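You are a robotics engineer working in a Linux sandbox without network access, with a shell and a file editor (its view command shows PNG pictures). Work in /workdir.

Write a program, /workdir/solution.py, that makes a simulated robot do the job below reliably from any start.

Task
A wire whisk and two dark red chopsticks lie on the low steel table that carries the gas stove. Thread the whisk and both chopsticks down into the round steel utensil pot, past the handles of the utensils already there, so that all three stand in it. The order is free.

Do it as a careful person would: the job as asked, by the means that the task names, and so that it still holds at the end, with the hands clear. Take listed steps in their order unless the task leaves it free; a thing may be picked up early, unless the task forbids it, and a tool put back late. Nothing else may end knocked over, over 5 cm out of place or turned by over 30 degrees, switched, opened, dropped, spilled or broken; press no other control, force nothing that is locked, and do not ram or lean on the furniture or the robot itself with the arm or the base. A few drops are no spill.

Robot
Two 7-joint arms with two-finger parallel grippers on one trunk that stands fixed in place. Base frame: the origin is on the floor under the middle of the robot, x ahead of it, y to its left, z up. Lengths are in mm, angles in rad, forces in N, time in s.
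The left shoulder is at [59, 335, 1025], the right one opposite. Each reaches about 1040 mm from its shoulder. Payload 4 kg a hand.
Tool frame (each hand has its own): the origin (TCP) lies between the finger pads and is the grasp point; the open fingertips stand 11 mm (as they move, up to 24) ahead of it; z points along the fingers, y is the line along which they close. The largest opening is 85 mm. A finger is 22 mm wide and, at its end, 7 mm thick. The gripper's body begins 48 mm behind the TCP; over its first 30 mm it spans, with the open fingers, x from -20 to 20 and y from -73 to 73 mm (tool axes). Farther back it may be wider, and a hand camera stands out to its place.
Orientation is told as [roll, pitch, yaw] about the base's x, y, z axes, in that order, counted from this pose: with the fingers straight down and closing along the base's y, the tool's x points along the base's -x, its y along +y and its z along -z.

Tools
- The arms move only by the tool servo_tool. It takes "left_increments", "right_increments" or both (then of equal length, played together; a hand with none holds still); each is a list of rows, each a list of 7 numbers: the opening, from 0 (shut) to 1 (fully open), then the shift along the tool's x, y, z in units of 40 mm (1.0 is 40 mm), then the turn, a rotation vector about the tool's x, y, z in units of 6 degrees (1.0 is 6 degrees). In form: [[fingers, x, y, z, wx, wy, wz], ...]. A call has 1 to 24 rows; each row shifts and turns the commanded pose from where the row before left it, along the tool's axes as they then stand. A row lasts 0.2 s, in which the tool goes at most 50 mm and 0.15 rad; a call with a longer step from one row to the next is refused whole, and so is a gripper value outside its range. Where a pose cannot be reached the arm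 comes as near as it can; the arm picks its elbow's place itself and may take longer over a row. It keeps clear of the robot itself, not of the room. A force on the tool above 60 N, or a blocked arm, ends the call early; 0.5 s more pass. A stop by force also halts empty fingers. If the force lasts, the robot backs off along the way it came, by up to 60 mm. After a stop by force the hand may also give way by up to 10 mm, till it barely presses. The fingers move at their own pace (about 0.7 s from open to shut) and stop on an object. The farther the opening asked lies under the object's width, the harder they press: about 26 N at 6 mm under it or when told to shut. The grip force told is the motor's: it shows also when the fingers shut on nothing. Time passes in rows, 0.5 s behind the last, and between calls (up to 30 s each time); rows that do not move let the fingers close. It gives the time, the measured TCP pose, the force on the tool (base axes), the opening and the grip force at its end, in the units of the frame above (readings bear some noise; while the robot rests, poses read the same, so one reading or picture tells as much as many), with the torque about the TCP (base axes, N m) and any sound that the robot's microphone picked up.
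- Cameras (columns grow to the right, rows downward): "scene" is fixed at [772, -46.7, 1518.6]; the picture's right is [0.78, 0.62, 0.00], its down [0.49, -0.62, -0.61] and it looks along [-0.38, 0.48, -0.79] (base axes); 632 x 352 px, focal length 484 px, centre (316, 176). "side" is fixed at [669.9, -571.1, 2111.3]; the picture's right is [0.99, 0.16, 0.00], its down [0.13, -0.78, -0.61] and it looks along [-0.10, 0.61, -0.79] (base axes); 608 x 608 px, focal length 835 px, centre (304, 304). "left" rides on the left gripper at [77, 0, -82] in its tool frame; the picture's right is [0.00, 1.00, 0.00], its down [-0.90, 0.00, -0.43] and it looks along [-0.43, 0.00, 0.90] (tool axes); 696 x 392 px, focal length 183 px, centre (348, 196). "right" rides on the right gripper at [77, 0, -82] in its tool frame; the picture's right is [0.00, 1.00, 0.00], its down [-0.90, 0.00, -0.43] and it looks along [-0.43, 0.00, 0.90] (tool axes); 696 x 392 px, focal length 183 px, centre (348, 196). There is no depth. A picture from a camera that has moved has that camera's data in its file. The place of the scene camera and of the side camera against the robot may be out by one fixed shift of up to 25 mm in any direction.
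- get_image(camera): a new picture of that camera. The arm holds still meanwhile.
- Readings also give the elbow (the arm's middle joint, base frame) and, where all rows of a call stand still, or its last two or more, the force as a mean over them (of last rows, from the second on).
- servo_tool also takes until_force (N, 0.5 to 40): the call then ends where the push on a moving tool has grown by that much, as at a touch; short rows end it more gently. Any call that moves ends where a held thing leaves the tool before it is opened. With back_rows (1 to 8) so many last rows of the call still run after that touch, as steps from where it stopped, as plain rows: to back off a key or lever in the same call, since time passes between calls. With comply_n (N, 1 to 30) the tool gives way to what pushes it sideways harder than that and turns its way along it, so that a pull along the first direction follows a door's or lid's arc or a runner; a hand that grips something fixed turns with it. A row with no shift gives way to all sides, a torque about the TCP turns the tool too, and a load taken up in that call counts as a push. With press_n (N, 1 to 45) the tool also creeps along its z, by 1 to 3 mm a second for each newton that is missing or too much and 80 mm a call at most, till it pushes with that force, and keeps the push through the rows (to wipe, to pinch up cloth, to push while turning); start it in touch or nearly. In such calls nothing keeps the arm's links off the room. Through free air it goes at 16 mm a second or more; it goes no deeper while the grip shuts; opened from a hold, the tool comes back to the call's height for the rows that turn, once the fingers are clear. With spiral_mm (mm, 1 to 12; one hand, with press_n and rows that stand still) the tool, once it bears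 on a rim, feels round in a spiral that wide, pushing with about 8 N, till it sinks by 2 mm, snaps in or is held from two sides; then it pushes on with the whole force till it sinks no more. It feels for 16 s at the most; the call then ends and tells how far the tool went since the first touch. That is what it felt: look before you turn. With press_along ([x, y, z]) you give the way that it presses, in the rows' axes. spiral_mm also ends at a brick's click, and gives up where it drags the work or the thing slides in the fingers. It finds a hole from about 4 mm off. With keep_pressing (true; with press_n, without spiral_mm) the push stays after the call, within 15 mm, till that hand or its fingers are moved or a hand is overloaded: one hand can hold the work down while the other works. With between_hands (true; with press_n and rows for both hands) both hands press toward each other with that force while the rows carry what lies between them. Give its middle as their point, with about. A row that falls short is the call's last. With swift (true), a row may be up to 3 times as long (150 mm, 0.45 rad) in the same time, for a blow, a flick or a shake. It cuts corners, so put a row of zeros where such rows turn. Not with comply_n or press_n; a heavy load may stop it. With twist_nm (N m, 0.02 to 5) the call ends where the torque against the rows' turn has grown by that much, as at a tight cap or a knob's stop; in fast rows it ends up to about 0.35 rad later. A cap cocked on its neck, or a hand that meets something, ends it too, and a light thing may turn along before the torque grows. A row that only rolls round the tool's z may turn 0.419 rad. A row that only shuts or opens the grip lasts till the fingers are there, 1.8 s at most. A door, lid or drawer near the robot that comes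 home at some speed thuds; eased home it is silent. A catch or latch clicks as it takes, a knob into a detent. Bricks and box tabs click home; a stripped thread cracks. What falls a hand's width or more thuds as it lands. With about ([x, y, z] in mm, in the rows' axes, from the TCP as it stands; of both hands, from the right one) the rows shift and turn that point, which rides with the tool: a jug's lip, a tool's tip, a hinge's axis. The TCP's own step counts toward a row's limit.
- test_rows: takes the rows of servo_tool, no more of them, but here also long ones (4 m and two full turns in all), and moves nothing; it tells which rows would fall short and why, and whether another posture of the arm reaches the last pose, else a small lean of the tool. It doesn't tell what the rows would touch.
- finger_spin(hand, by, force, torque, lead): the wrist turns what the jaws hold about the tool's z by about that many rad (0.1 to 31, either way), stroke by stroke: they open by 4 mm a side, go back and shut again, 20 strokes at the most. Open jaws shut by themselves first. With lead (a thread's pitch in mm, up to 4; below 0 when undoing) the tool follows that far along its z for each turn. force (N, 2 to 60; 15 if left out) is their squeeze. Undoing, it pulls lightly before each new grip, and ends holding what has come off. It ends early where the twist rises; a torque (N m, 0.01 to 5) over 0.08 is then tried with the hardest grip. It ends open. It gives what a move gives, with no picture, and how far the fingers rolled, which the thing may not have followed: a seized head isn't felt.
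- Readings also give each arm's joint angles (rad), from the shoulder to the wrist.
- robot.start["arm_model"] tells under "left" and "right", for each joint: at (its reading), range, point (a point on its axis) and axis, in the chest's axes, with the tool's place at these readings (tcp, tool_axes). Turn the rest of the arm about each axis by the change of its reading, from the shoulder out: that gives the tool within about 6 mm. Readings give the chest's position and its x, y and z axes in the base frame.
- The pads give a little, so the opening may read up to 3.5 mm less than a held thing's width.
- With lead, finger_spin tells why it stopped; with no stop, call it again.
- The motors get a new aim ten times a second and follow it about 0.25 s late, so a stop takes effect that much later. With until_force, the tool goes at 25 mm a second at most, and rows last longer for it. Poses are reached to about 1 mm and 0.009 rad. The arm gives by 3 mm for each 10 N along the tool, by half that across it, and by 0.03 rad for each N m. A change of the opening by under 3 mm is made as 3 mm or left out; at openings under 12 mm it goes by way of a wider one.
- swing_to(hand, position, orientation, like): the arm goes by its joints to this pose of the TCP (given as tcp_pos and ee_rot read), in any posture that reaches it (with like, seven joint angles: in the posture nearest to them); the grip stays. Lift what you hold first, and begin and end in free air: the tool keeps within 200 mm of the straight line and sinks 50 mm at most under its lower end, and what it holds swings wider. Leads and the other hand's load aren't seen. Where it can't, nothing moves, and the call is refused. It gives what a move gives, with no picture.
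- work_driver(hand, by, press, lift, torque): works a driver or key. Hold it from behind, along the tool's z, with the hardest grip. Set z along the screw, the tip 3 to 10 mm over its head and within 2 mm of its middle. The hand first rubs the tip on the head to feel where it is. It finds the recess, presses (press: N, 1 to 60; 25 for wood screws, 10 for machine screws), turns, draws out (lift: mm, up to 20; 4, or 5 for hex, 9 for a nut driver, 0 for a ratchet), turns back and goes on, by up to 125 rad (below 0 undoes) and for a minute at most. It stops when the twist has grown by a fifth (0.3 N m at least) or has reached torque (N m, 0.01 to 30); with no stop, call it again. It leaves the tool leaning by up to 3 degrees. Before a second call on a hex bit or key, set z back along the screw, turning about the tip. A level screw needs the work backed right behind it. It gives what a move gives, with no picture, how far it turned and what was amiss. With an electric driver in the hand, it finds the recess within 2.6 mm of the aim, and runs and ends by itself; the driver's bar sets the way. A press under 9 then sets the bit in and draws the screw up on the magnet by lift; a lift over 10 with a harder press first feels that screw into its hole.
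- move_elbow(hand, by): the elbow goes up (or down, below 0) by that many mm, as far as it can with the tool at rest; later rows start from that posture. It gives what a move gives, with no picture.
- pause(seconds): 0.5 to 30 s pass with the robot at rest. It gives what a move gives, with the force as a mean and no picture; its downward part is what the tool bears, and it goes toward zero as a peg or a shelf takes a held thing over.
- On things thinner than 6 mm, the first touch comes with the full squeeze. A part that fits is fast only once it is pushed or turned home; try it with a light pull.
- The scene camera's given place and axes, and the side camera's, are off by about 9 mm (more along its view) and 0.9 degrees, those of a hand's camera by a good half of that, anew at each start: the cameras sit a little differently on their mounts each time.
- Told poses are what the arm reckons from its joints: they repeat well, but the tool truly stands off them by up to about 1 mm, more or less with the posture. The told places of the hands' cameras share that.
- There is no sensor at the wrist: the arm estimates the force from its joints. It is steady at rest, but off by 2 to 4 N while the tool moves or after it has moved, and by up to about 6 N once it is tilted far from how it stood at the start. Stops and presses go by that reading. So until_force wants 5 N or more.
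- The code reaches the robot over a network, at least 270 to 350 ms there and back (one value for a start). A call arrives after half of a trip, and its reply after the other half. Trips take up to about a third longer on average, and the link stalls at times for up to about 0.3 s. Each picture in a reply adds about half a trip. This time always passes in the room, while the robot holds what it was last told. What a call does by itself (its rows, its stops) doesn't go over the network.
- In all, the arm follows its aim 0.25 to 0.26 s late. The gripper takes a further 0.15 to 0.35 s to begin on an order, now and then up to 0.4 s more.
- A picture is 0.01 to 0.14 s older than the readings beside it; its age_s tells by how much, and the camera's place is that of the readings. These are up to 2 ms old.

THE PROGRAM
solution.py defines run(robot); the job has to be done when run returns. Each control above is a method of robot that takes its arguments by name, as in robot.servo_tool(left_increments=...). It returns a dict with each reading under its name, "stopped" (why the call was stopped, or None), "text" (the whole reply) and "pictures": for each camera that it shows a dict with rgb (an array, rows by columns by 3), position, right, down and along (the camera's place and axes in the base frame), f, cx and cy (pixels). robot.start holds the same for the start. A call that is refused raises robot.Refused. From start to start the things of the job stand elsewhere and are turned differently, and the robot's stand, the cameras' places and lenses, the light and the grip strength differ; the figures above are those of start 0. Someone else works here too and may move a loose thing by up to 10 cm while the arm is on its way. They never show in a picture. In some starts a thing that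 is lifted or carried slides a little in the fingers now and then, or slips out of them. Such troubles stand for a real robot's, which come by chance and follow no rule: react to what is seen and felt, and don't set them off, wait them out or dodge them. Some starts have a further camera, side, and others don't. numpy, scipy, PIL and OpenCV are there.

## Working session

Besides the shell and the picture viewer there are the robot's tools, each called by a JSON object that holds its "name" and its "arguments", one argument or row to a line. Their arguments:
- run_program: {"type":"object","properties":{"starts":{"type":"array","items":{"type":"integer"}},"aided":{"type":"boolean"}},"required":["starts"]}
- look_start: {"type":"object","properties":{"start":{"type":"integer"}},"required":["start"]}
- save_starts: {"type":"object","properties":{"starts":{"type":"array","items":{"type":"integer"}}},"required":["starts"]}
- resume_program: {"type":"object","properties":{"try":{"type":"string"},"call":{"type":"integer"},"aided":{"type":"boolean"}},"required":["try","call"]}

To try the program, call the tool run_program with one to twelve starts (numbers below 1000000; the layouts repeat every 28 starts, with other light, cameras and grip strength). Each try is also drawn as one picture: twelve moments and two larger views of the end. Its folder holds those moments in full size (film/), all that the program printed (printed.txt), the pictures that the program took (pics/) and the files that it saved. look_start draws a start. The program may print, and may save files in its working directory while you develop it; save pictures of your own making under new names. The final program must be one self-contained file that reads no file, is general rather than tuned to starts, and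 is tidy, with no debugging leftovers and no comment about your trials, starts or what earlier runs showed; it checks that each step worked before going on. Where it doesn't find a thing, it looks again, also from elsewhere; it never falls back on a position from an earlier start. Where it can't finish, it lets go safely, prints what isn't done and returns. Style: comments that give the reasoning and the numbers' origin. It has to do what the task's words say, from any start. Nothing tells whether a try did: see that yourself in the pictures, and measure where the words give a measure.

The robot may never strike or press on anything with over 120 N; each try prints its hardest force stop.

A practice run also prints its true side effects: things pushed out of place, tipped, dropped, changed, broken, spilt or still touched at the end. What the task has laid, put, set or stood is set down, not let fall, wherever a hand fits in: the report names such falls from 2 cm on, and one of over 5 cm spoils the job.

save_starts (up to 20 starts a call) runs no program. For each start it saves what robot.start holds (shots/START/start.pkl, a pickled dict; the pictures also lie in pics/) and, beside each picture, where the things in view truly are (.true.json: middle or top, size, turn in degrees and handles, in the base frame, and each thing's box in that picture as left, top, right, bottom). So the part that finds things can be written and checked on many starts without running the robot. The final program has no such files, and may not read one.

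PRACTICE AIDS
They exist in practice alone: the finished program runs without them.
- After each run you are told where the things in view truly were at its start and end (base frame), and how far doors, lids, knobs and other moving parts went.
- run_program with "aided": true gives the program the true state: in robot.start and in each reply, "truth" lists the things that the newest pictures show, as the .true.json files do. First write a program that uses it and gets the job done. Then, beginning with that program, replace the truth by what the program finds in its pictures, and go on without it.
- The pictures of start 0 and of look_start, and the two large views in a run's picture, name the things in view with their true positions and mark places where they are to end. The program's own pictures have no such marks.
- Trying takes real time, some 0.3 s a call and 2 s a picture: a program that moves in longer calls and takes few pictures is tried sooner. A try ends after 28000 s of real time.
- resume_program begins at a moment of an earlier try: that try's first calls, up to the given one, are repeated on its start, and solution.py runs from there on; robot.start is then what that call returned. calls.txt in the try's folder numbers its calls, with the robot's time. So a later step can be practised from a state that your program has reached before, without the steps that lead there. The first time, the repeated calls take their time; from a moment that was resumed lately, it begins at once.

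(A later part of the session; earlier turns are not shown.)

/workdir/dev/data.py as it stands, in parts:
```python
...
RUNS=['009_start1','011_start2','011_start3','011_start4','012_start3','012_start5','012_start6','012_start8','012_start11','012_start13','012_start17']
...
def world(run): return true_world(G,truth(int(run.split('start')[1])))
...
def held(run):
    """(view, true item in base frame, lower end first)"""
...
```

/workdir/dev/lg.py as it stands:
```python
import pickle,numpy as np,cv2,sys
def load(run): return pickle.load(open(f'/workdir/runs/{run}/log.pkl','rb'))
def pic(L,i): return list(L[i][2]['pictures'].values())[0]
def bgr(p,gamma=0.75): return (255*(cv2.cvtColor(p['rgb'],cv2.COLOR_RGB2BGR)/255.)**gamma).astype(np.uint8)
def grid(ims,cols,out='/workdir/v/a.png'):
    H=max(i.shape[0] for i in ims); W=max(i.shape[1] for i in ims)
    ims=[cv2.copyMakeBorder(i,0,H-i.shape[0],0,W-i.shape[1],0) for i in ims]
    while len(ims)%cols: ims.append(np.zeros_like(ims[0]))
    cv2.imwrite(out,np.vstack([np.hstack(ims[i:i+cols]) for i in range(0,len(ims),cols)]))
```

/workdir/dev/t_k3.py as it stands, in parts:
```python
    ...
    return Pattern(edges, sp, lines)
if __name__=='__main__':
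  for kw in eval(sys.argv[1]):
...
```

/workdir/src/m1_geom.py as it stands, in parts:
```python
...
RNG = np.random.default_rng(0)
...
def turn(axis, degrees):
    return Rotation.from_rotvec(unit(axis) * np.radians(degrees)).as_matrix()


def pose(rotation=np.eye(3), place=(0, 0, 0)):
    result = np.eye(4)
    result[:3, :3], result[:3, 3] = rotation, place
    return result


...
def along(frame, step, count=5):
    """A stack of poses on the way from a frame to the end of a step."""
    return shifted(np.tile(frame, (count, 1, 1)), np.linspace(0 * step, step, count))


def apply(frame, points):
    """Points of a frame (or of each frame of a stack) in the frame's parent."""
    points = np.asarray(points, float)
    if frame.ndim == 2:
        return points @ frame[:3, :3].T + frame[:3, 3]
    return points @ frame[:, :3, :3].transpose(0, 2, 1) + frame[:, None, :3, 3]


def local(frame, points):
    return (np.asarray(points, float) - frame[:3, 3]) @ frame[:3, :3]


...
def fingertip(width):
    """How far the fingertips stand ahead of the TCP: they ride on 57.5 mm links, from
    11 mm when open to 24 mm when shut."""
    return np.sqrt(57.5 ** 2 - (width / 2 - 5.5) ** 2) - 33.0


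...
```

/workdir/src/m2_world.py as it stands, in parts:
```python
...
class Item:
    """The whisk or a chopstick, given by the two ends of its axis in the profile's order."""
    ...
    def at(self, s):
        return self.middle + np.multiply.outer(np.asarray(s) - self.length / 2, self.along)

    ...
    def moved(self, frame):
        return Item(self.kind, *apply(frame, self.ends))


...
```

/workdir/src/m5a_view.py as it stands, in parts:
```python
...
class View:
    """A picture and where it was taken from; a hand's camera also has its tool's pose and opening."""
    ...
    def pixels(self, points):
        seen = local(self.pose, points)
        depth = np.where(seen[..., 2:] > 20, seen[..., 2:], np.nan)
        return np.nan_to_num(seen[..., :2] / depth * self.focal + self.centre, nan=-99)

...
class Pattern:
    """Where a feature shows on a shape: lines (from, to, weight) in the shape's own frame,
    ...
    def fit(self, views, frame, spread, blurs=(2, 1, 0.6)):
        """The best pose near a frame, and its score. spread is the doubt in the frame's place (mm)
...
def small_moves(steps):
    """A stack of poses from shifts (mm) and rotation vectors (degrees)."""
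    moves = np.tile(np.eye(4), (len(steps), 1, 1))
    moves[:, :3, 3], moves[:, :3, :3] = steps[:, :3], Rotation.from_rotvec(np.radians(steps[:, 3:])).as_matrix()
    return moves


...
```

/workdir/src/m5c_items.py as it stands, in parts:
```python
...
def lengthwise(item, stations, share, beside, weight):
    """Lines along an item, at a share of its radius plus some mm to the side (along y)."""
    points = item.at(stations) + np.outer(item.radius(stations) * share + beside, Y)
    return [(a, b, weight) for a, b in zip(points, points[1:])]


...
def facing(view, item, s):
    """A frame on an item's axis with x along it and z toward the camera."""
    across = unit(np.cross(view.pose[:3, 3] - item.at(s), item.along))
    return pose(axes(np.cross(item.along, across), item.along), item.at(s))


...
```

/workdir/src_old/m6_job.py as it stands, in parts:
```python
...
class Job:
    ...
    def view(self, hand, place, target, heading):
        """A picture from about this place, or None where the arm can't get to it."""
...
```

View /workdir/runs/014_start0/film.png

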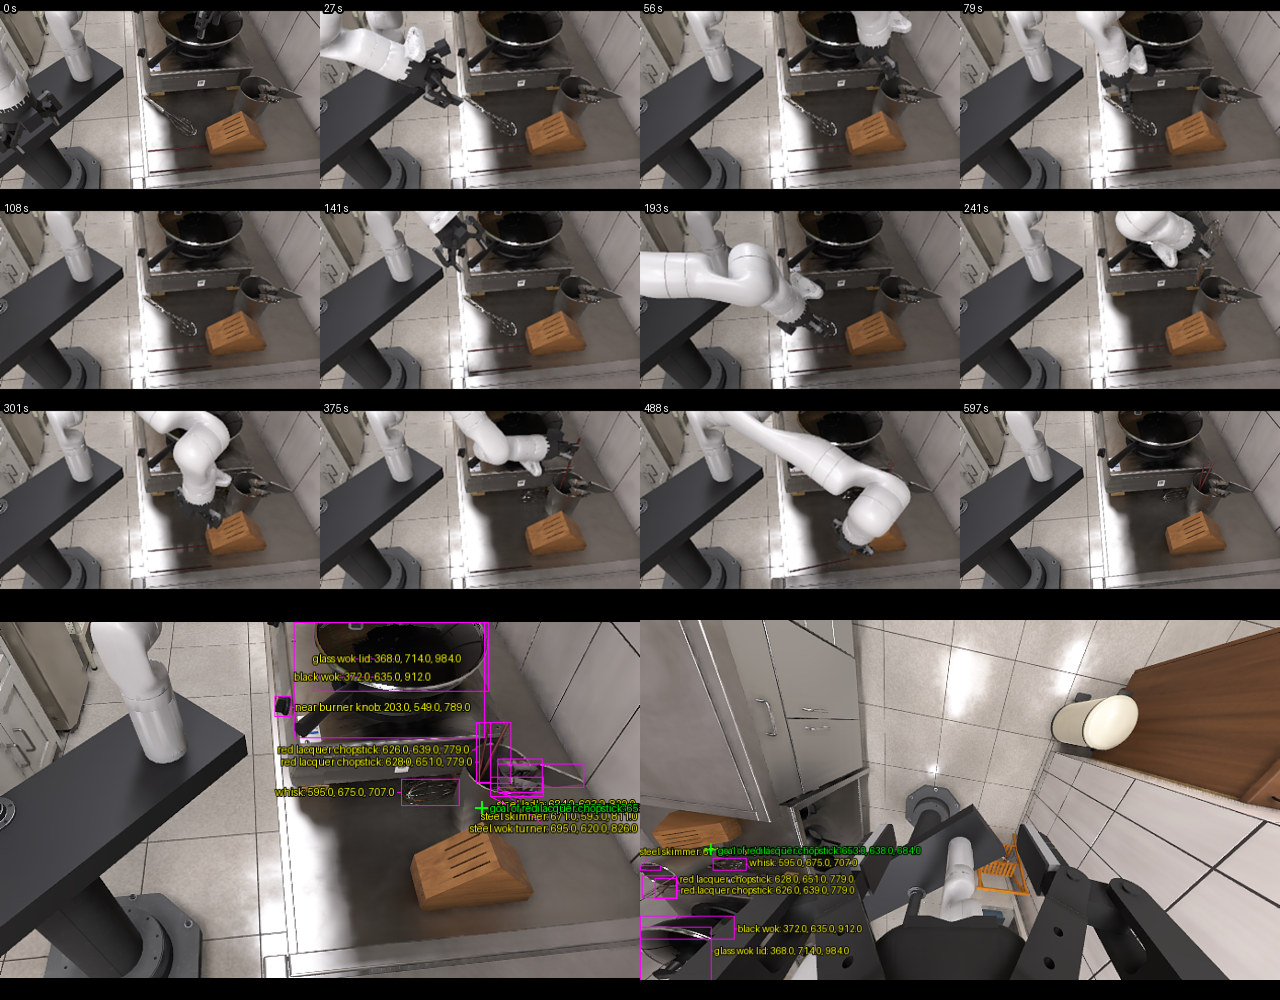

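```bash
cd /workdir/dev; cat > tr.py <<'E'
from data import *
run=sys.argv[1]; L=load(run); W=world(run)
for i in range(int(sys.argv[2]),min(len(L),int(sys.argv[3]))):
    n,kw,rep=L[i]
    if n=='get_image':
        print(i,'img',kw['camera'],[(t['name'][:7],local(W.bay,t.get('centre',t.get('top'))).round().astype(int).tolist()) for t in rep.get('truth',[]) if any(k in t['name'] for k in ('chop','whisk','steel utensil pot'))]); continue
    h=kw.get('hand') or ('left' if 'left_increments' in kw else 'right')
    rows=kw.get(h+'_increments')
    print(i,n[:5],h[0],'t%.0f'%rep['t'],local(W.bay,rep[h+'_tcp_pos']).round(1).tolist(),'F',np.round(rep[h+'_force']@W.bay[:3,:3],1).tolist(),'w',rep[h+'_width'],'gf',rep[h+'_gripper_force'],len(rows) if rows else '',kw.get('until_force',''),(rep.get('stopped') or '')[:60], rep.get('sound') or rep.get('sounds') or '')
E
python tr.py 014_start0 70 122; python - <<'E'
from lg import *
L=load('014_start0'); print(L[108][2]['text']); print(L[108][2].keys())
ims=[bgr(pic(L,i)) for i in (95,99,103)]+[bgr(pic(L,i)) for i in range(110,138) if L[i][0]=='get_image'][:5]
grid(ims,2)
E
```

```text
70 swing r t181 [52.5, 246.4, 348.2] F [-0.4, -0.7, -0.6] w 85.2 gf 0.1    
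71 img right [('whisk', [113, 277, 27]), ('red lac', [130, 50, 3]), ('red lac', [130, 130, 3])]
72 swing r t185 [58.3, 213.1, 289.8] F [-1.3, 0.3, -0.2] w 85.2 gf 0.0    
73 swing r t188 [60.9, 182.5, 245.3] F [-0.1, -0.3, -1.7] w 85.2 gf 0.1    
74 img right [('whisk', [113, 277, 27]), ('red lac', [130, 50, 3]), ('red lac', [130, 130, 3]), ('steel u', [435, 265, 75])]
75 swing r t191 [76.2, 133.9, 242.4] F [-1.4, -1.0, -0.2] w 85.2 gf 0.1    
76 swing r t193 [89.0, 84.6, 248.3] F [-1.8, -0.8, -1.7] w 85.2 gf 0.2    
77 swing r t196 [99.1, 33.7, 264.3] F [-0.3, -0.7, -1.5] w 85.2 gf 0.1    
78 img right [('whisk', [113, 277, 27]), ('red lac', [130, 50, 3]), ('red lac', [130, 130, 3])]
79 swing r t201 [-90.9, -235.4, 404.8] F [-0.3, -0.8, -1.1] w 85.2 gf 0.1    
80 swing r t204 [-362.8, -382.1, 467.2] F [1.0, -0.7, -0.5] w 85.2 gf 0.1    
81 swing r t206 [-625.0, -354.6, 514.7] F [-0.6, -1.1, -0.4] w 85.2 gf 0.1    
82 servo l t208 [152.7, 429.5, 404.7] F [-0.0, -2.5, 0.3] w 62.5 gf 0.1 5   
83 swing l t210 [139.9, 393.1, 387.6] F [-0.2, -0.6, 0.2] w 62.5 gf 0.0    
84 swing l t213 [132.0, 355.2, 379.1] F [1.0, -0.7, 0.2] w 62.5 gf 0.1    
85 swing l t215 [168.9, 341.2, 314.5] F [0.1, -0.2, 1.8] w 62.5 gf 0.1    
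86 swing l t217 [192.5, 315.7, 244.5] F [-0.4, -2.1, 1.4] w 62.5 gf 0.1    
87 swing l t219 [170.3, 261.8, 178.5] F [-1.0, 0.0, 0.9] w 62.5 gf 0.0    
88 swing l t222 [128.9, 204.5, 116.8] F [-0.0, -1.0, 0.7] w 62.5 gf 0.1    
89 img left [('whisk', [113, 277, 27]), ('red lac', [130, 50, 3]), ('red lac', [130, 130, 3]), ('steel u', [435, 265, 75])]
90 servo l t223 [130.6, 206.7, 118.1] F [0.4, -1.6, -0.9] w 62.5 gf 0.0 1   
91 servo l t228 [141.8, 231.2, 40.2] F [0.7, -0.8, 2.0] w 62.5 gf 0.1 6 8  
92 servo l t229 [143.1, 232.6, 32.9] F [0.6, -0.5, 1.2] w 62.5 gf 0.1 2 5  
93 servo l t232 [143.8, 232.9, 33.0] F [-0.0, -0.1, 1.6] w 44.0 gf 25.5 5   
94 servo l t234 [143.3, 233.8, 122.8] F [0.2, -2.5, 0.1] w 44.0 gf 25.3 7   
95 img left [('whisk', [127, 274, 87]), ('red lac', [130, 50, 3]), ('red lac', [130, 130, 3]), ('steel u', [435, 265, 75])]
96 swing l t238 [213.4, 268.7, 194.6] F [-0.8, -2.1, 0.0] w 42.0 gf 26.1    
97 swing l t241 [323.6, 260.6, 351.3] F [-0.6, -1.9, 0.5] w 40.8 gf 23.8    
98 swing l t244 [430.2, 306.9, 371.4] F [-0.7, -2.0, 1.5] w 40.8 gf 23.7    
99 img left [('whisk', [463, 317, 330]), ('red lac', [130, 50, 3]), ('red lac', [130, 130, 3]), ('steel u', [435, 265, 75])]
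100 swing l t246 [420.4, 272.2, 359.0] F [-0.9, -1.3, 0.8] w 40.8 gf 23.3    
101 swing l t248 [418.7, 276.3, 359.8] F [-1.5, -1.6, 1.0] w 40.8 gf 23.5    
102 swing l t249 [425.4, 304.7, 361.6] F [-1.5, -0.8, 0.7] w 40.8 gf 23.6    
103 img left [('whisk', [451, 312, 315]), ('red lac', [130, 50, 3]), ('red lac', [130, 130, 3]), ('steel u', [435, 265, 75])]
104 servo l t252 [410.9, 298.2, 362.5] F [-0.8, -1.1, 0.7] w 40.8 gf 23.4 1   
105 servo l t255 [411.7, 298.6, 322.7] F [-1.4, -1.7, 1.2] w 40.8 gf 23.1 10 5 stopped in row 10 (left hand): the force on the tool changed 
106 servo l t256 [410.9, 298.2, 312.0] F [-0.6, -1.0, 0.1] w 40.8 gf 22.9 3 5  
107 servo l t258 [394.0, 305.4, 300.3] F [-1.2, -0.8, 0.9] w 40.5 gf 23.1 5 5  
108 servo l t263 [383.9, 289.5, 198.7] F [-1.6, -2.3, 2.3] w 5.5 gf 1.2 24 5 stopped in row 22 (left hand): the held thing left the tool; 
109 servo l t266 [381.5, 284.4, 165.3] F [-1.3, -2.3, 3.7] w 0.0 gf 21.2 8 5 stopped in row 8 (left hand): the force on the tool changed  
110 servo l t267 [381.3, 284.2, 166.0] F [-1.0, -2.3, 2.0] w 0.0 gf 21.2 1   
111 servo l t270 [381.8, 284.2, 167.1] F [0.1, -3.0, 4.7] w 62.0 gf 0.3 5   
112 servo l t272 [329.6, 268.3, 193.6] F [-1.3, -1.1, 1.8] w 62.5 gf 0.1 7   
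113 swing l t275 [258.4, 310.5, 207.1] F [-0.3, -1.0, 0.3] w 62.5 gf 0.0    
114 swing l t277 [215.8, 324.4, 208.3] F [-0.4, -1.1, 1.1] w 62.5 gf 0.1    
115 swing l t279 [177.5, 301.3, 223.8] F [-0.7, -0.6, 0.2] w 62.5 gf 0.1    
116 swing l t281 [177.1, 299.0, 239.9] F [-0.6, -1.3, -0.4] w 62.5 gf 0.0    
117 swing l t284 [200.5, 286.4, 278.4] F [1.0, -0.4, 0.0] w 62.5 gf 0.0    
118 servo l t286 [200.3, 286.4, 278.2] F [0.7, -0.4, 0.0] w 85.2 gf 0.1 5   
119 img left [('whisk', [398, 357, 27]), ('red lac', [130, 50, 3]), ('red lac', [130, 130, 3]), ('steel u', [413, 289, 75])]
120 swing l t290 [171.4, 259.8, 258.3] F [-0.4, 0.7, -0.7] w 85.2 gf 0.0    
121 swing l t292 [143.8, 235.7, 245.1] F [-0.8, -0.6, 0.4] w 85.2 gf 0.0    
t: 263.0
left_tcp_pos: [632.4, 617.6, 878.7]
left_ee_rot: [-0.215, -1.086, 1.342]
left_force: [0.5, -2.8, 2.3]
left_ft_torque: [-0.01, 0.04, 0.27]
left_width: 5.5
left_gripper_force: 1.2
left_joint angles: [-0.033, 0.845, 0.093, 1.855, 1.861, 0.846, 0.342]
left_elbow: [375.1, 346.1, 1304.2]
right_tcp_pos: [375.5, -550.7, 1194.6]
right_ee_rot: [-0.002, 0.004, 2.533]
right_force: [0.0, -0.7, 0.2]
right_ft_torque: [0.07, 0.0, -0.01]
right_width: 85.2
right_gripper_force: 0.2
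right_joint angles: [-0.323, 0.182, 0.386, 1.189, -0.072, 1.78, 0.08]
right_elbow: [133.1, -359.9, 1438.2]
left joints allow a turn about the tool's z of: [4.363, -3.491]
chest position: [-0.1, -0.0, 1024.7]
chest axes: [[1.0, 0.0, 0.0], [0.0, 1.0, 0.0], [0.0, 0.0, 1.0]]
stopped in row 22 (left hand): the held thing left the tool; the commanded pose is now the measured one
dict_keys(['stopped', 'text', 't', 'left_tcp_pos', 'left_ee_rot', 'left_force', 'left_ft_torque', 'left_width', 'left_gripper_force', 'left_joint angles', 'left_elbow', 'right_tcp_pos', 'right_ee_rot', 'right_force', 'right_ft_torque', 'right_width', 'right_gripper_force', 'right_joint angles', 'right_elbow', "left joints allow a turn about the tool's z of", 'chest position', 'chest axes', 'stopped in row 22 (left hand)', 'truth', 'pictures'])
```

View /workdir/v/a.png

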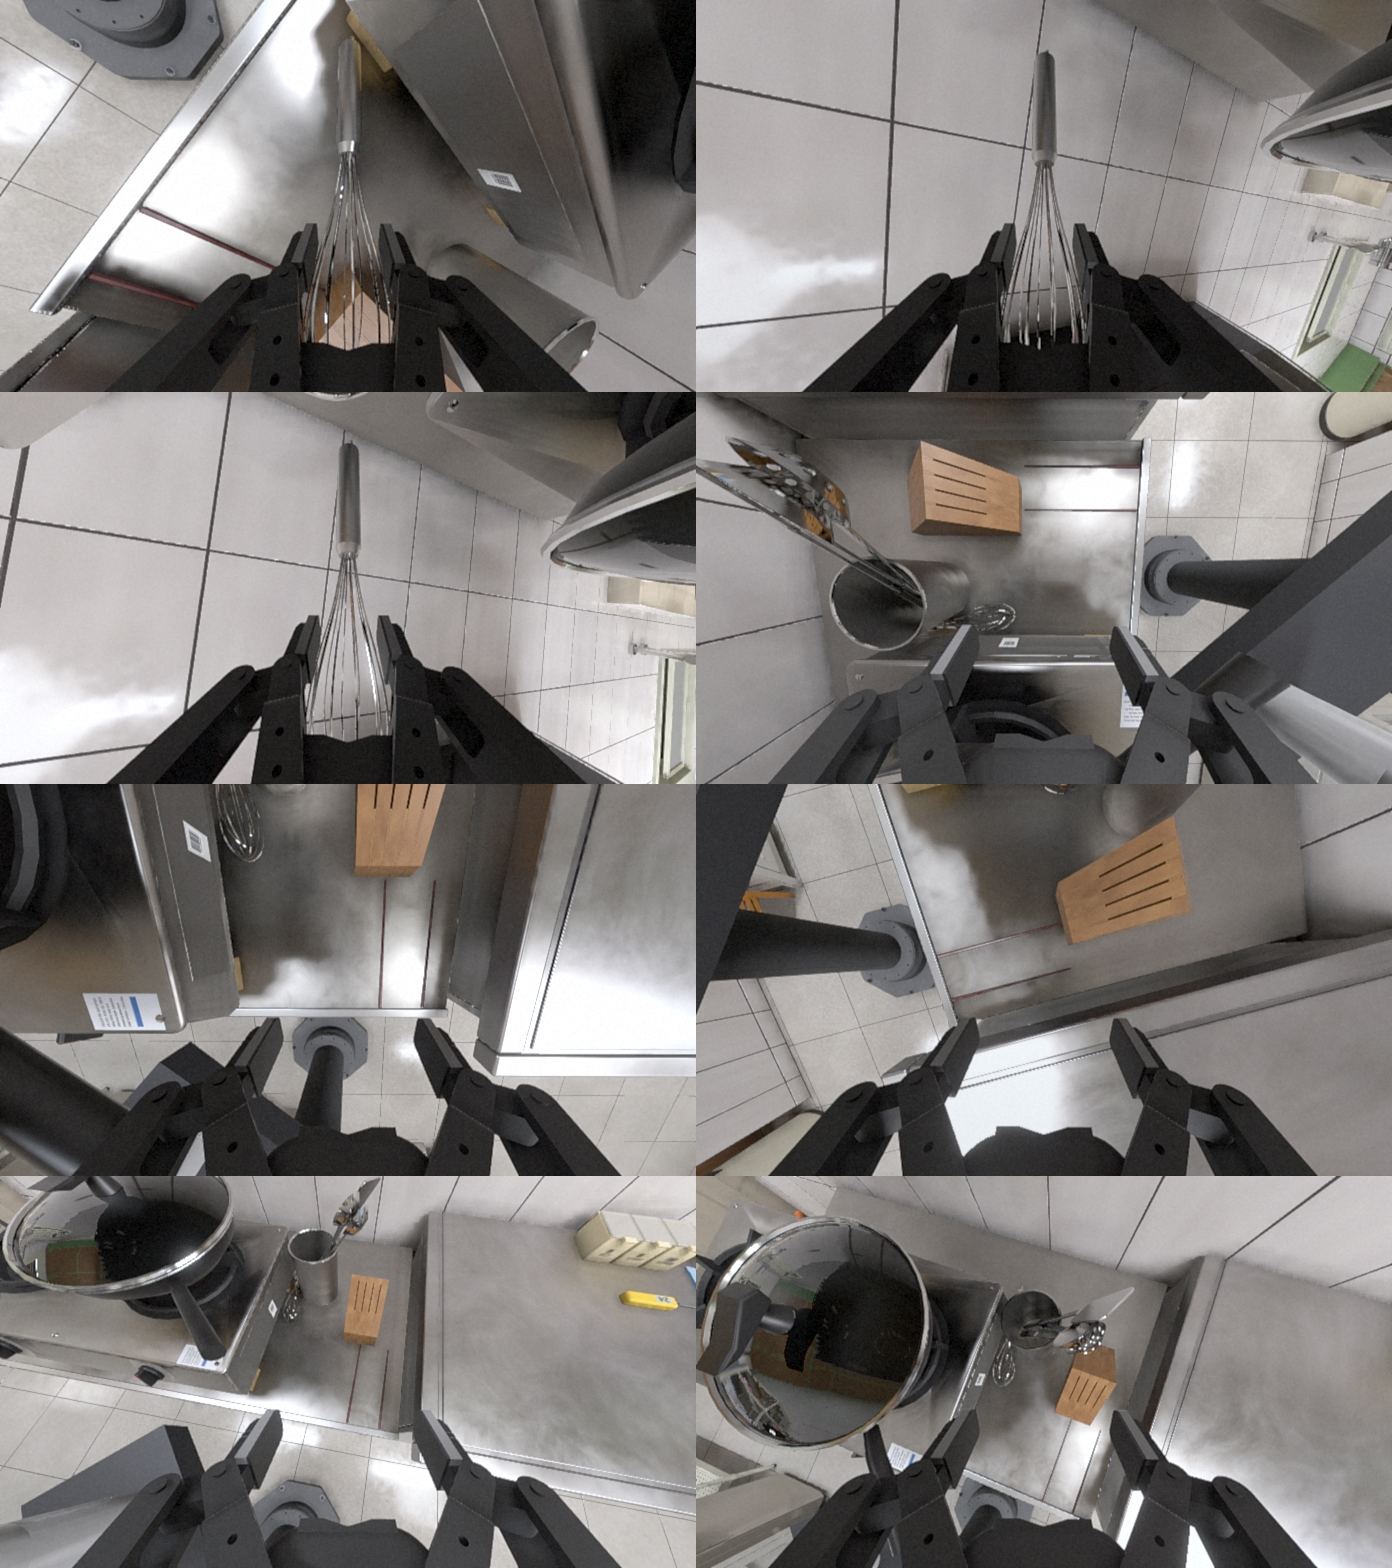

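```bash
cd /workdir/dev; sed -i "s/^RUNS=\[\(.*\)\]/RUNS=[\1]\nNEW=sorted(os.path.basename(os.path.dirname(f)) for f in glob.glob('\/workdir\/runs\/*\/trace.txt'))/" data.py; cat > t6.py <<'E'
from data import *
def hs(x): return 'p%5.1f y%5.1f tip%s'%(np.degrees(np.arcsin(-x.along[2])),np.degrees(np.arcsin(-x.along[1])),x.ends[0].round().astype(int).tolist())
for run in (sys.argv[1:] or RUNS+NEW):
    L=load(run)
    tr=open(f'/workdir/runs/{run}/trace.txt').read().split('\n') if run in NEW else []
    for v,it in held(run):
        if it.kind!='whisk': continue
        own=it.moved(np.linalg.inv(v.tool))
        est=[l.split('->')[1] for l in tr if l.startswith('#%d held_whisk'%v.i)]
        s_pad=(np.array([0,0,fingertip(v.width)-10])-own.ends[0])@own.along
        print(run,v.i,'w%.1f gf%.0f'%(v.width,v.reading[v.cam+'_gripper_force']),hs(own),'s%.0f z%.1f'%(s_pad,own.at(s_pad)[2]),'row %.0f'%v.pixels(it.ends[0])[1],est[0] if est else '')
E
python t6.py
```

```text
009_start1 115 w45.4 gf20 p 36.1 y -0.8 tip[152, -2, 130] s193 z16.7 row 7 
011_start2 83 w40.9 gf31 p -6.4 y -1.1 tip[185, -3, -7] s186 z13.2 row -99 
011_start2 92 w35.6 gf28 p -2.4 y  0.5 tip[171, 2, 7] s171 z14.5 row -387 
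011_start2 96 w35.6 gf28 p -2.3 y -0.0 tip[172, 1, 8] s172 z14.7 row -392 
011_start2 100 w35.6 gf28 p -2.7 y  0.3 tip[171, 2, 6] s171 z13.6 row -410 
011_start3 76 w42.0 gf37 p-12.5 y -0.9 tip[183, -2, -29] s188 z11.9 row -99 
011_start3 81 w42.0 gf38 p-12.1 y -1.2 tip[184, -3, -27] s188 z12.1 row -99 
011_start3 85 w42.0 gf37 p-12.5 y -1.1 tip[183, -2, -29] s188 z12.0 row -99 
011_start4 92 w41.5 gf21 p 24.7 y -2.5 tip[170, -7, 90] s186 z11.8 row -75 
011_start4 99 w41.5 gf21 p 24.5 y -1.7 tip[169, -2, 92] s187 z14.4 row -72 
011_start4 103 w41.5 gf21 p 25.7 y -2.2 tip[166, -4, 93] s185 z12.5 row -68 
011_start4 107 w41.5 gf21 p 24.4 y -1.9 tip[168, -2, 89] s185 z13.3 row -74 
012_start3 106 w43.2 gf37 p-20.9 y -4.4 tip[179, -11, -44] s188 z23.0 row -99 
012_start3 112 w43.2 gf38 p-20.3 y -5.0 tip[180, -13, -41] s187 z23.7 row -99 
012_start3 116 w43.2 gf37 p-20.6 y -5.0 tip[180, -12, -42] s188 z23.6 row -99 
012_start5 86 w41.6 gf32 p-10.4 y -1.5 tip[185, -4, -20] s188 z13.7 row -99 
012_start5 92 w41.6 gf32 p-10.6 y -1.0 tip[185, -1, -20] s188 z14.7 row -99 
012_start5 96 w41.6 gf31 p-10.6 y -1.6 tip[185, -1, -20] s187 z14.5 row -99 
012_start6 133 w43.2 gf34 p-12.6 y  4.0 tip[183, 10, -34] s188 z7.1 row -99 
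012_start6 138 w41.0 gf34 p-10.3 y  3.6 tip[180, 7, -27] s184 z6.1 row -99 
012_start6 142 w41.0 gf34 p -9.8 y  3.2 tip[180, 7, -25] s184 z6.1 row -99 
012_start6 146 w41.0 gf34 p-10.4 y  3.4 tip[179, 7, -27] s183 z5.9 row -99 
012_start8 116 w41.0 gf28 p  0.6 y -1.8 tip[188, -5, 12] s188 z10.0 row -772 
012_start8 138 w42.5 gf28 p 22.4 y-10.5 tip[169, -23, 92] s187 z20.2 row -76 
012_start8 145 w42.5 gf28 p 23.0 y-10.2 tip[168, -21, 93] s187 z19.8 row -75 
012_start8 149 w42.5 gf27 p 22.6 y -9.7 tip[168, -20, 92] s186 z20.0 row -76 
012_start11 85 w41.2 gf37 p -9.7 y -0.8 tip[183, -2, -17] s186 z14.2 row -99 
012_start11 90 w38.4 gf38 p -5.6 y -1.1 tip[179, -3, -2] s180 z15.3 row -99 
012_start11 94 w38.4 gf38 p -5.9 y -1.2 tip[179, -2, -3] s179 z15.7 row -99 
012_start11 98 w36.1 gf39 p -5.1 y -0.0 tip[172, 0, 0] s173 z15.5 row -843 
012_start13 85 w41.2 gf38 p -0.3 y -1.1 tip[189, -2, 10] s189 z11.4 row -345 
012_start13 91 w40.0 gf38 p  1.3 y -2.1 tip[184, -5, 15] s185 z10.6 row -275 
012_start13 95 w40.0 gf37 p  1.3 y -2.1 tip[184, -4, 14] s184 z10.1 row -278 
012_start13 99 w40.0 gf38 p  0.7 y -1.5 tip[184, -3, 12] s184 z10.3 row -293 
012_start17 68 w42.0 gf27 p 27.3 y -1.3 tip[165, -4, 100] s187 z14.0 row -27 
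012_start17 72 w42.0 gf27 p 29.3 y -0.8 tip[161, -3, 105] s186 z14.2 row -14 
012_start17 76 w42.0 gf27 p 29.2 y -1.1 tip[161, -3, 105] s185 z14.1 row -14 
012_start17 80 w40.7 gf24 p 28.3 y -0.6 tip[159, -2, 102] s183 z15.5 row -13 
011_start2 83 w40.9 gf31 p -6.4 y -1.1 tip[185, -3, -7] s186 z13.2 row -99 
011_start2 92 w35.6 gf28 p -2.4 y  0.5 tip[171, 2, 7] s171 z14.5 row -387 
011_start2 96 w35.6 gf28 p -2.3 y -0.0 tip[172, 1, 8] s172 z14.7 row -392 
011_start2 100 w35.6 gf28 p -2.7 y  0.3 tip[171, 2, 6] s171 z13.6 row -410 
011_start3 76 w42.0 gf37 p-12.5 y -0.9 tip[183, -2, -29] s188 z11.9 row -99 
011_start3 81 w42.0 gf38 p-12.1 y -1.2 tip[184, -3, -27] s188 z12.1 row -99 
011_start3 85 w42.0 gf37 p-12.5 y -1.1 tip[183, -2, -29] s188 z12.0 row -99 
011_start4 92 w41.5 gf21 p 24.7 y -2.5 tip[170, -7, 90] s186 z11.8 row -75 
011_start4 99 w41.5 gf21 p 24.5 y -1.7 tip[169, -2, 92] s187 z14.4 row -72 
011_start4 103 w41.5 gf21 p 25.7 y -2.2 tip[166, -4, 93] s185 z12.5 row -68 
011_start4 107 w41.5 gf21 p 24.4 y -1.9 tip[168, -2, 89] s185 z13.3 row -74 
012_start11 85 w41.2 gf37 p -9.7 y -0.8 tip[183, -2, -17] s186 z14.2 row -99 
012_start11 90 w38.4 gf38 p -5.6 y -1.1 tip[179, -3, -2] s180 z15.3 row -99 
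012_start11 94 w38.4 gf38 p -5.9 y -1.2 tip[179, -2, -3] s179 z15.7 row -99 
012_start11 98 w36.1 gf39 p -5.1 y -0.0 tip[172, 0, 0] s173 z15.5 row -843 
012_start13 85 w41.2 gf38 p -0.3 y -1.1 tip[189, -2, 10] s189 z11.4 row -345 
012_start13 91 w40.0 gf38 p  1.3 y -2.1 tip[184, -5, 15] s185 z10.6 row -275 
012_start13 95 w40.0 gf37 p  1.3 y -2.1 tip[184, -4, 14] s184 z10.1 row -278 
012_start13 99 w40.0 gf38 p  0.7 y -1.5 tip[184, -3, 12] s184 z10.3 row -293 
012_start17 68 w42.0 gf27 p 27.3 y -1.3 tip[165, -4, 100] s187 z14.0 row -27 
012_start17 72 w42.0 gf27 p 29.3 y -0.8 tip[161, -3, 105] s186 z14.2 row -14 
012_start17 76 w42.0 gf27 p 29.2 y -1.1 tip[161, -3, 105] s185 z14.1 row -14 
012_start17 80 w40.7 gf24 p 28.3 y -0.6 tip[159, -2, 102] s183 z15.5 row -13 
012_start3 106 w43.2 gf37 p-20.9 y -4.4 tip[179, -11, -44] s188 z23.0 row -99 
012_start3 112 w43.2 gf38 p-20.3 y -5.0 tip[180, -13, -41] s187 z23.7 row -99 
012_start3 116 w43.2 gf37 p-20.6 y -5.0 tip[180, -12, -42] s188 z23.6 row -99 
012_start5 86 w41.6 gf32 p-10.4 y -1.5 tip[185, -4, -20] s188 z13.7 row -99 
012_start5 92 w41.6 gf32 p-10.6 y -1.0 tip[185, -1, -20] s188 z14.7 row -99 
012_start5 96 w41.6 gf31 p-10.6 y -1.6 tip[185, -1, -20] s187 z14.5 row -99 
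012_start6 133 w43.2 gf34 p-12.6 y  4.0 tip[183, 10, -34] s188 z7.1 row -99 
012_start6 138 w41.0 gf34 p-10.3 y  3.6 tip[180, 7, -27] s184 z6.1 row -99 
012_start6 142 w41.0 gf34 p -9.8 y  3.2 tip[180, 7, -25] s184 z6.1 row -99 
012_start6 146 w41.0 gf34 p-10.4 y  3.4 tip[179, 7, -27] s183 z5.9 row -99 
012_start8 116 w41.0 gf28 p  0.6 y -1.8 tip[188, -5, 12] s188 z10.0 row -772 
012_start8 138 w42.5 gf28 p 22.4 y-10.5 tip[169, -23, 92] s187 z20.2 row -76 
012_start8 145 w42.5 gf28 p 23.0 y-10.2 tip[168, -21, 93] s187 z19.8 row -75 
012_start8 149 w42.5 gf27 p 22.6 y -9.7 tip[168, -20, 92] s186 z20.0 row -76 
013_start0 98 w40.8 gf24 p 51.9 y  1.1 tip[104, 4, 162] s182 z18.7 row 83  p30.9 y5.4 tip[154, 19, 108] 0.16 w40.8
013_start0 102 w39.5 gf22 p 38.4 y  0.4 tip[138, 2, 130] s181 z17.7 row 35  p30.7 y0.8 tip[158, 3, 109] 0.22 w39.5
013_start0 106 w39.5 gf22 p 37.8 y  0.0 tip[139, 1, 129] s181 z18.3 row 34  p41.1 y0.5 tip[133, 1, 137] 0.25 w39.5
013_start0 110 w39.5 gf22 p 38.2 y  0.5 tip[138, 2, 130] s181 z17.8 row 35  p42.0 y1.4 tip[135, 3, 140] 0.27 w39.5
013_start0 116 w39.5 gf22 p 37.6 y  0.4 tip[138, 2, 129] s180 z18.7 row 34  p43.3 y2.8 tip[129, 6, 140] 0.15 w39.5
013_start1 94 w40.7 gf21 p 12.1 y -0.2 tip[180, 1, 50] s184 z11.4 row -231  p14.0 y-0.2 tip[183, -1, 58] 0.34 w40.7
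013_start1 98 w40.7 gf21 p 11.7 y -0.2 tip[182, 1, 50] s186 z12.2 row -248  p16.8 y1.6 tip[180, 7, 68] 0.25 w40.7
013_start1 104 w40.3 gf20 p 13.6 y -0.1 tip[181, 0, 55] s186 z11.6 row -215  p18.1 y-6.1 tip[160, -21, 67] 0.16 w40.3
014_start0 95 w44.0 gf25 p 41.4 y  0.1 tip[139, 0, 143] s191 z17.2 row 39  p9.7 y2.6 tip[187, 8, 46] 0.20 w44.0
014_start0 99 w40.8 gf24 p 42.2 y -1.1 tip[131, -2, 147] s187 z21.3 row 49  p19.4 y0.0 tip[166, -1, 77] 0.22 w40.8
014_start0 103 w40.8 gf24 p 42.2 y -0.1 tip[131, 0, 147] s187 z21.0 row 49  p23.5 y0.2 tip[159, 0, 91] 0.19 w40.8
014_start10 92 w44.1 gf22 p 12.4 y -2.0 tip[190, -4, 52] s194 z10.0 row -240  p14.9 y-1.4 tip[191, -4, 57] 0.29 w44.1
014_start10 97 w44.1 gf23 p 12.5 y -1.9 tip[190, -5, 53] s194 z11.4 row -246  p14.9 y0.1 tip[191, 0, 59] 0.32 w44.1
014_start10 103 w44.1 gf22 p 12.0 y -1.9 tip[190, -5, 51] s194 z11.0 row -256  p10.4 y2.2 tip[179, 8, 38] 0.16 w44.1
014_start14 91 w44.1 gf35 p 12.2 y -0.3 tip[190, 1, 53] s195 z11.9 row -222  p12.0 y-0.4 tip[194, 0, 51] 0.32 w44.1
014_start14 98 w42.0 gf29 p 24.9 y -0.4 tip[168, 2, 94] s187 z14.9 row -55  p15.7 y0.2 tip[179, 2, 62] 0.26 w42.0
014_start14 104 w41.2 gf33 p 33.4 y  4.3 tip[151, 18, 118] s185 z16.0 row 3  p6.8 y6.6 tip[167, 22, 25] 0.17 w41.2
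014_start15 117 w43.9 gf25 p 43.2 y -1.4 tip[135, -2, 146] s190 z16.2 row 34  p16.5 y2.4 tip[176, 7, 67] 0.23 w43.9
014_start15 141 w44.9 gf24 p 13.2 y  0.7 tip[190, -1, 52] s195 z7.8 row -229  p11.1 y-0.7 tip[194, -3, 44] 0.26 w44.9
014_start15 146 w44.9 gf25 p 14.0 y  0.8 tip[189, -2, 54] s193 z7.4 row -222  p14.0 y-0.5 tip[195, -5, 54] 0.27 w44.9
014_start15 152 w44.9 gf24 p 13.3 y  0.6 tip[189, -1, 53] s193 z8.8 row -227  p10.1 y0.0 tip[179, -4, 40] 0.19 w44.9
014_start7 87 w43.6 gf36 p -0.2 y -0.5 tip[194, 0, 10] s194 z10.2 row -719  p-1.3 y0.5 tip[197, 3, 4] 0.15 w43.6
014_start7 91 w43.6 gf36 p -0.0 y -0.3 tip[194, -1, 10] s194 z9.6 row -720  p4.9 y-1.2 tip[192, -3, 28] 0.14 w43.6
014_start7 97 w43.6 gf35 p -0.8 y  0.4 tip[195, 2, 8] s195 z11.1 row -774  p3.9 y1.9 tip[195, 8, 24] 0.03 w43.6
014_start9 107 w43.2 gf27 p  4.7 y -5.5 tip[189, -7, 44] s191 z28.7 row -251  p13.2 y-0.8 tip[192, -2, 55] 0.26 w43.2
014_start9 115 w43.2 gf27 p  4.5 y -4.9 tip[189, -5, 44] s191 z29.0 row -267  p13.5 y-0.2 tip[191, 1, 56] 0.22 w43.2
014_start9 121 w43.2 gf26 p  3.8 y -5.0 tip[189, -5, 42] s190 z29.4 row -277  p7.2 y-1.5 tip[180, -2, 34] 0.17 w43.2
```

```bash
cd /workdir/dev; cat > hw.py <<'E'
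from data import *
def dataset(redo=False):
    f='/workdir/v/hw.pkl'; D=pickle.load(open(f,'rb')) if os.path.exists(f) and not redo else {}
    for run in dict.fromkeys(RUNS+NEW):
        if run in D: continue
        D[run]=[]; L=load(run); W=world(run)
        for v,it in held(run):
            if it.kind!='whisk': continue
            D[run].append(dict(i=v.i,pic=pic(L,v.i) if len(L[v.i][2]['pictures'])==1 else L[v.i][2]['pictures'][v.cam],pose=v.pose,tool=v.tool,width=v.width,ends=it.ends,tipz=it.ends[0,2]-680,steep=it.along[2]))
    pickle.dump(D,open(f,'wb')); out=[]
    for run in D:
        for d in D[run]:
            v=View(d['pic'],d['tool'],d['width']); v.pose=d['pose']; v.i=d['i']; v.run=run; v.width=d['width']; v.true=Item('whisk',*d['ends'])
            v.where='flat' if d['steep']<0.75 else 'hover' if d['tipz']>140 else 'in'
            out.append(v)
    return out
if __name__=='__main__':
    D=dataset(); ims=[]
    for v in D:
        if v.where=='hover' and (v.run,'h') not in ims:
            pass
    seen=set()
    for v in D:
        if v.where=='hover' and v.run not in seen:
            seen.add(v.run)
            im=cv2.resize(bgr(dict(rgb=v.rgb))[0:260,298:398],None,fx=2,fy=2,interpolation=cv2.INTER_CUBIC)
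            own=v.true.moved(np.linalg.inv(v.tool))
            cv2.putText(im,'%s p%.0f'%(v.run[4:],np.degrees(np.arcsin(-own.along[2]))),(2,510),0,.5,(0,0,255)); ims.append(im)
    grid(ims,7); print(len(D),collections.Counter(v.where for v in D))
E
python hw.py
```

```text
65 Counter({'hover': 28, 'flat': 20, 'in': 17})
```

View /workdir/v/a.png

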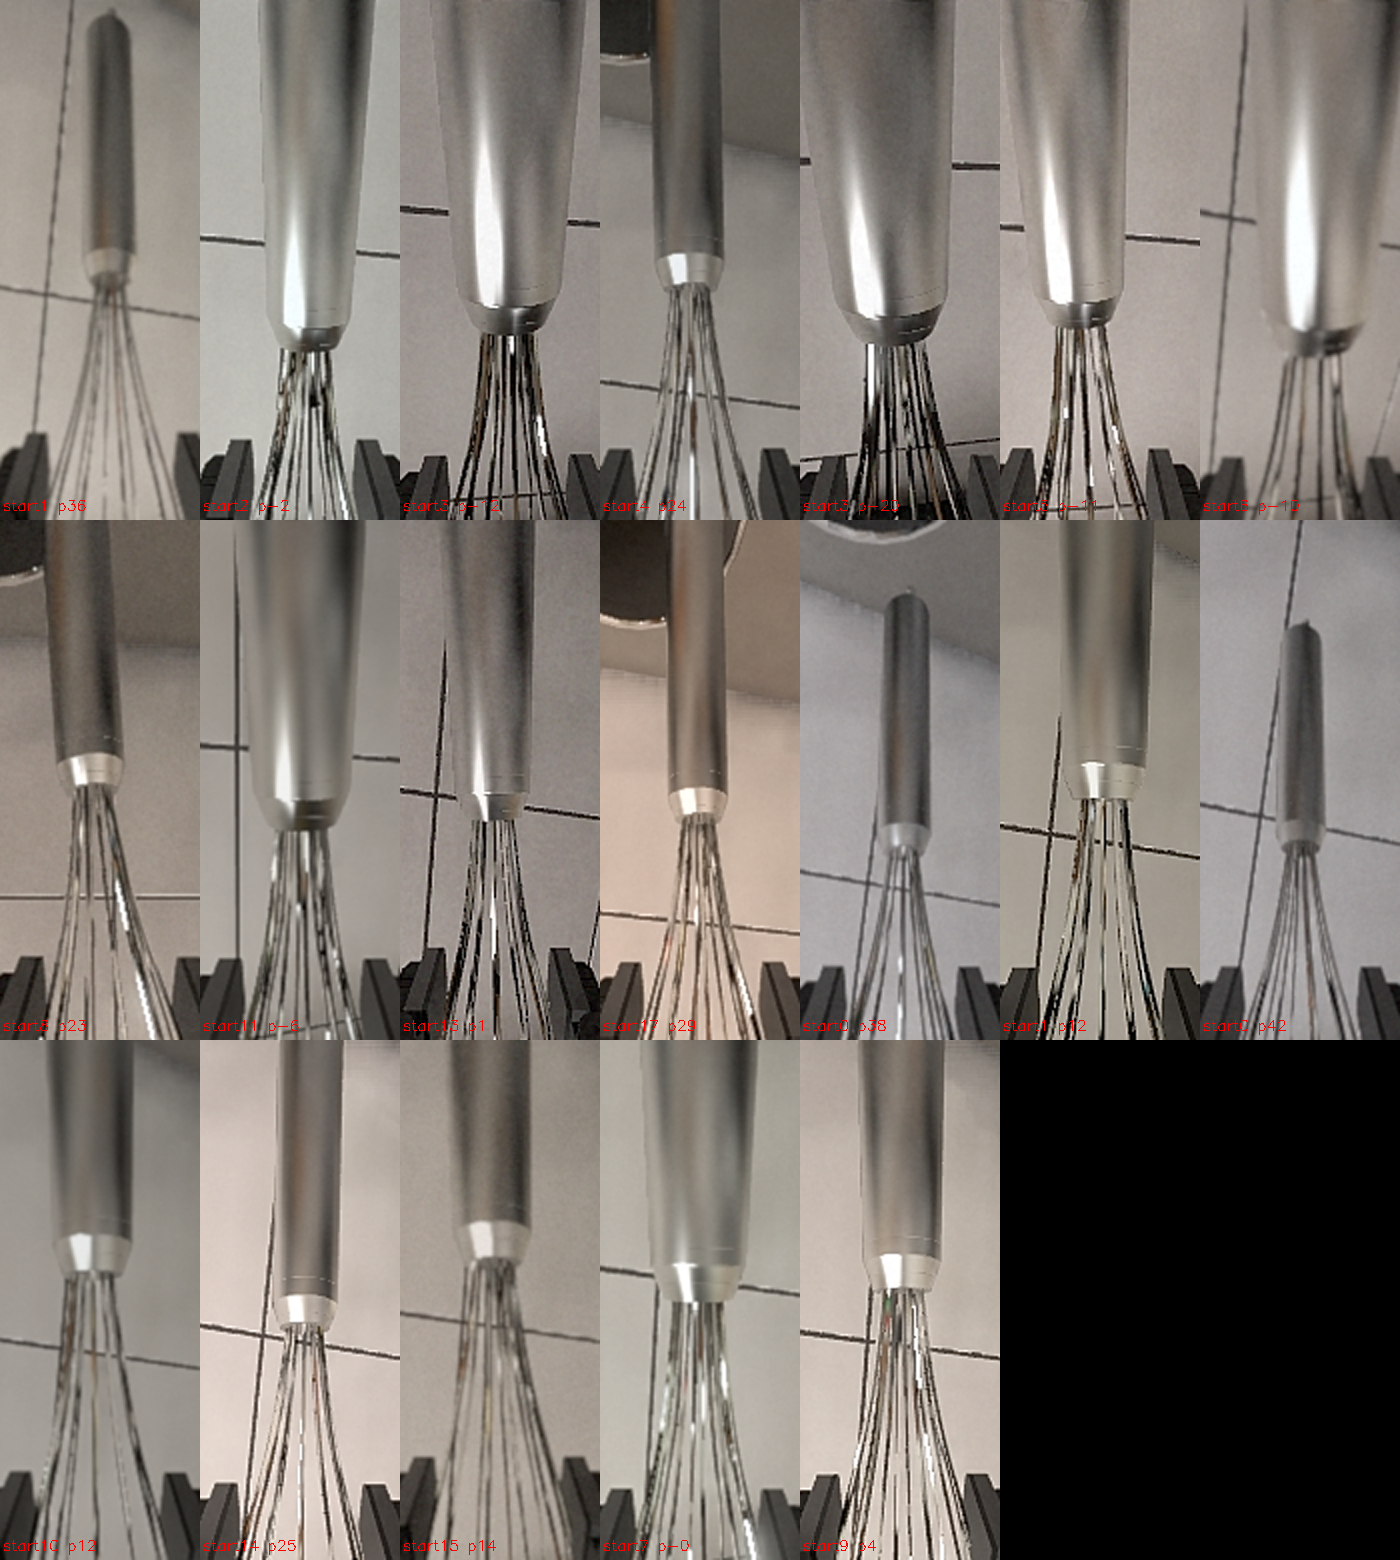

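```bash
cd /workdir/dev; cat > t7.py <<'E'
from hw import *
import time
def pit(x): return np.degrees(np.arcsin(-x.along[2]))
def whisk_pattern(view, own, frame):
    stations = np.arange(90, 12, -2)
    first = stations[(view.pixels(apply(frame, own.at(stations)))[:, 1] > 12).sum() - 1]     # still in the picture
    lines = []
    for side in (-1, 1):
        for outside, weight in ((0, 1), (2, -0.8)):
            lines += lengthwise(own, [first, 112], 0, side * (10.2 + outside), weight)
            lines.append((own.at(128) + Y * side * (6.3 + outside), own.at(165) + Y * side * (10.6 + outside), weight / 2))
        lines += [(*(own.at(part) + [0, side * y, 4]), weight)
                  for y in (1.2, 3.5) for part, weight in (([127, 134], 1), ([119, 126], -1))]
    return Pattern(sharp_steps, 2, lines)
def hw2(view,item,verbose=False):
    grip=(apply(view.tool,Z*12)-item.ends[0])@item.along
    frame, spread = facing(view, item, grip), np.array([6, 1.5, 4, 0, 3, 4])
    own=item.moved(np.linalg.inv(frame)); p0=pit(item.moved(np.linalg.inv(view.tool)))
    fits=[]
    for swivel in np.arange(-7,55-p0,7):
        base=frame@pose(turn(Y,-swivel))
        pattern=whisk_pattern(view,own,base)
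        guesses = RNG.normal(size=(2500, 6)) * (spread > 0)
        frames, unlikely = base @ small_moves(guesses * spread), 0.004 * (guesses ** 2).sum(1)
        for i in np.argsort(unlikely - pattern.score([view], frames, 1.5))[:2]:
            seen,score=pattern.fit([view], frames[i], spread / 4, (1, 0.6))
            fits.append((score-unlikely[i],score,own.moved(seen)))
    if verbose: print('    ',' '.join('%.0f:%.2f'%(pit(f[2].moved(np.linalg.inv(view.tool))),f[0]) for f in fits))
    b=max(fits,key=lambda f:f[0]); return b[2],b[1]
if __name__=='__main__':
  D=dataset(); t=time.time()
  for v in D:
    if v.where=='in': continue
    own=v.true.moved(np.linalg.inv(v.tool)); p=min(12,round(pit(own)/12)*12) ; d=np.array([np.cos(np.radians(p)),0,np.sin(np.radians(p))]); g=np.array([0,0,11.])
    prior=Item('whisk',g+d*192,g-d*97).moved(v.tool)
    seen,score=hw2(v,prior); s=seen.moved(np.linalg.inv(v.tool))
    e=np.linalg.norm(s.ends[0]-own.ends[0])
    print(v.run,v.i,v.where,'true %.0f prior %d got %.0f  err %.0f score %.2f'%(pit(own),p,pit(s),e,score),'<<<<' if e>18 else '')
  print(time.time()-t)
E
python t7.py
```

```text
009_start1 115 hover true 36 prior 12 got 47  err 34 score 0.26 <<<<
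011_start2 83 flat true -6 prior -12 got -4  err 6 score 0.28 
011_start2 92 hover true -2 prior 0 got 7  err 27 score 0.28 <<<<
011_start2 96 hover true -2 prior 0 got -7  err 18 score 0.24 <<<<
011_start3 76 flat true -13 prior -12 got -13  err 7 score 0.29 
011_start3 81 hover true -12 prior -12 got -12  err 4 score 0.28 
011_start4 92 flat true 25 prior 12 got 24  err 5 score 0.25 
011_start4 99 hover true 24 prior 12 got 23  err 6 score 0.27 
011_start4 103 hover true 26 prior 12 got 22  err 10 score 0.27 
012_start3 106 flat true -21 prior -24 got -18  err 6 score 0.33 
012_start3 112 hover true -20 prior -24 got -10  err 20 score 0.28 <<<<
012_start5 86 flat true -10 prior -12 got -12  err 7 score 0.31 
012_start5 92 hover true -11 prior -12 got -13  err 9 score 0.30 
012_start6 133 flat true -13 prior -12 got -19  err 13 score 0.30 
012_start6 138 hover true -10 prior -12 got -12  err 7 score 0.25 
012_start6 142 hover true -10 prior -12 got -11  err 2 score 0.24 
012_start8 116 flat true 1 prior 0 got 5  err 14 score 0.28 
012_start8 138 flat true 22 prior 12 got 28  err 14 score 0.22 
012_start8 145 hover true 23 prior 12 got 28  err 10 score 0.28 
012_start11 85 flat true -10 prior -12 got 11  err 67 score 0.24 <<<<
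012_start11 90 hover true -6 prior 0 got 5  err 30 score 0.23 <<<<
012_start11 94 hover true -6 prior 0 got 5  err 23 score 0.28 <<<<
012_start13 85 flat true -0 prior 0 got -2  err 10 score 0.31 
012_start13 91 hover true 1 prior 0 got -5  err 22 score 0.25 <<<<
012_start13 95 hover true 1 prior 0 got -6  err 24 score 0.27 <<<<
012_start17 68 flat true 27 prior 12 got 21  err 17 score 0.34 
012_start17 72 hover true 29 prior 12 got 27  err 7 score 0.25 
012_start17 76 hover true 29 prior 12 got 31  err 4 score 0.25 
013_start0 98 flat true 52 prior 12 got 56  err 10 score 0.17 
013_start0 102 hover true 38 prior 12 got 43  err 8 score 0.25 
013_start0 106 hover true 38 prior 12 got 41  err 8 score 0.23 
013_start0 110 hover true 38 prior 12 got 46  err 16 score 0.27 
013_start1 94 flat true 12 prior 12 got 15  err 11 score 0.34 
013_start1 98 hover true 12 prior 12 got 16  err 18 score 0.26 
014_start0 95 flat true 41 prior 12 got 31  err 40 score 0.22 <<<<
014_start0 99 hover true 42 prior 12 got 42  err 7 score 0.21 
014_start0 103 hover true 42 prior 12 got 45  err 4 score 0.21 
014_start10 92 flat true 12 prior 12 got 8  err 14 score 0.29 
014_start10 97 hover true 12 prior 12 got 14  err 7 score 0.32 
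014_start14 91 flat true 12 prior 12 got 9  err 11 score 0.32 
014_start14 98 hover true 25 prior 12 got 17  err 31 score 0.27 <<<<
014_start15 117 flat true 43 prior 12 got 44  err 6 score 0.26 
014_start15 141 flat true 13 prior 12 got 5  err 26 score 0.25 <<<<
014_start15 146 hover true 14 prior 12 got 15  err 8 score 0.28 
014_start7 87 flat true -0 prior 0 got -0  err 4 score 0.31 
014_start7 91 hover true -0 prior 0 got 1  err 12 score 0.25 
014_start9 107 flat true 5 prior 0 got 9  err 3 score 0.26 
014_start9 115 hover true 4 prior 0 got 9  err 13 score 0.26 
87.31140565872192
```

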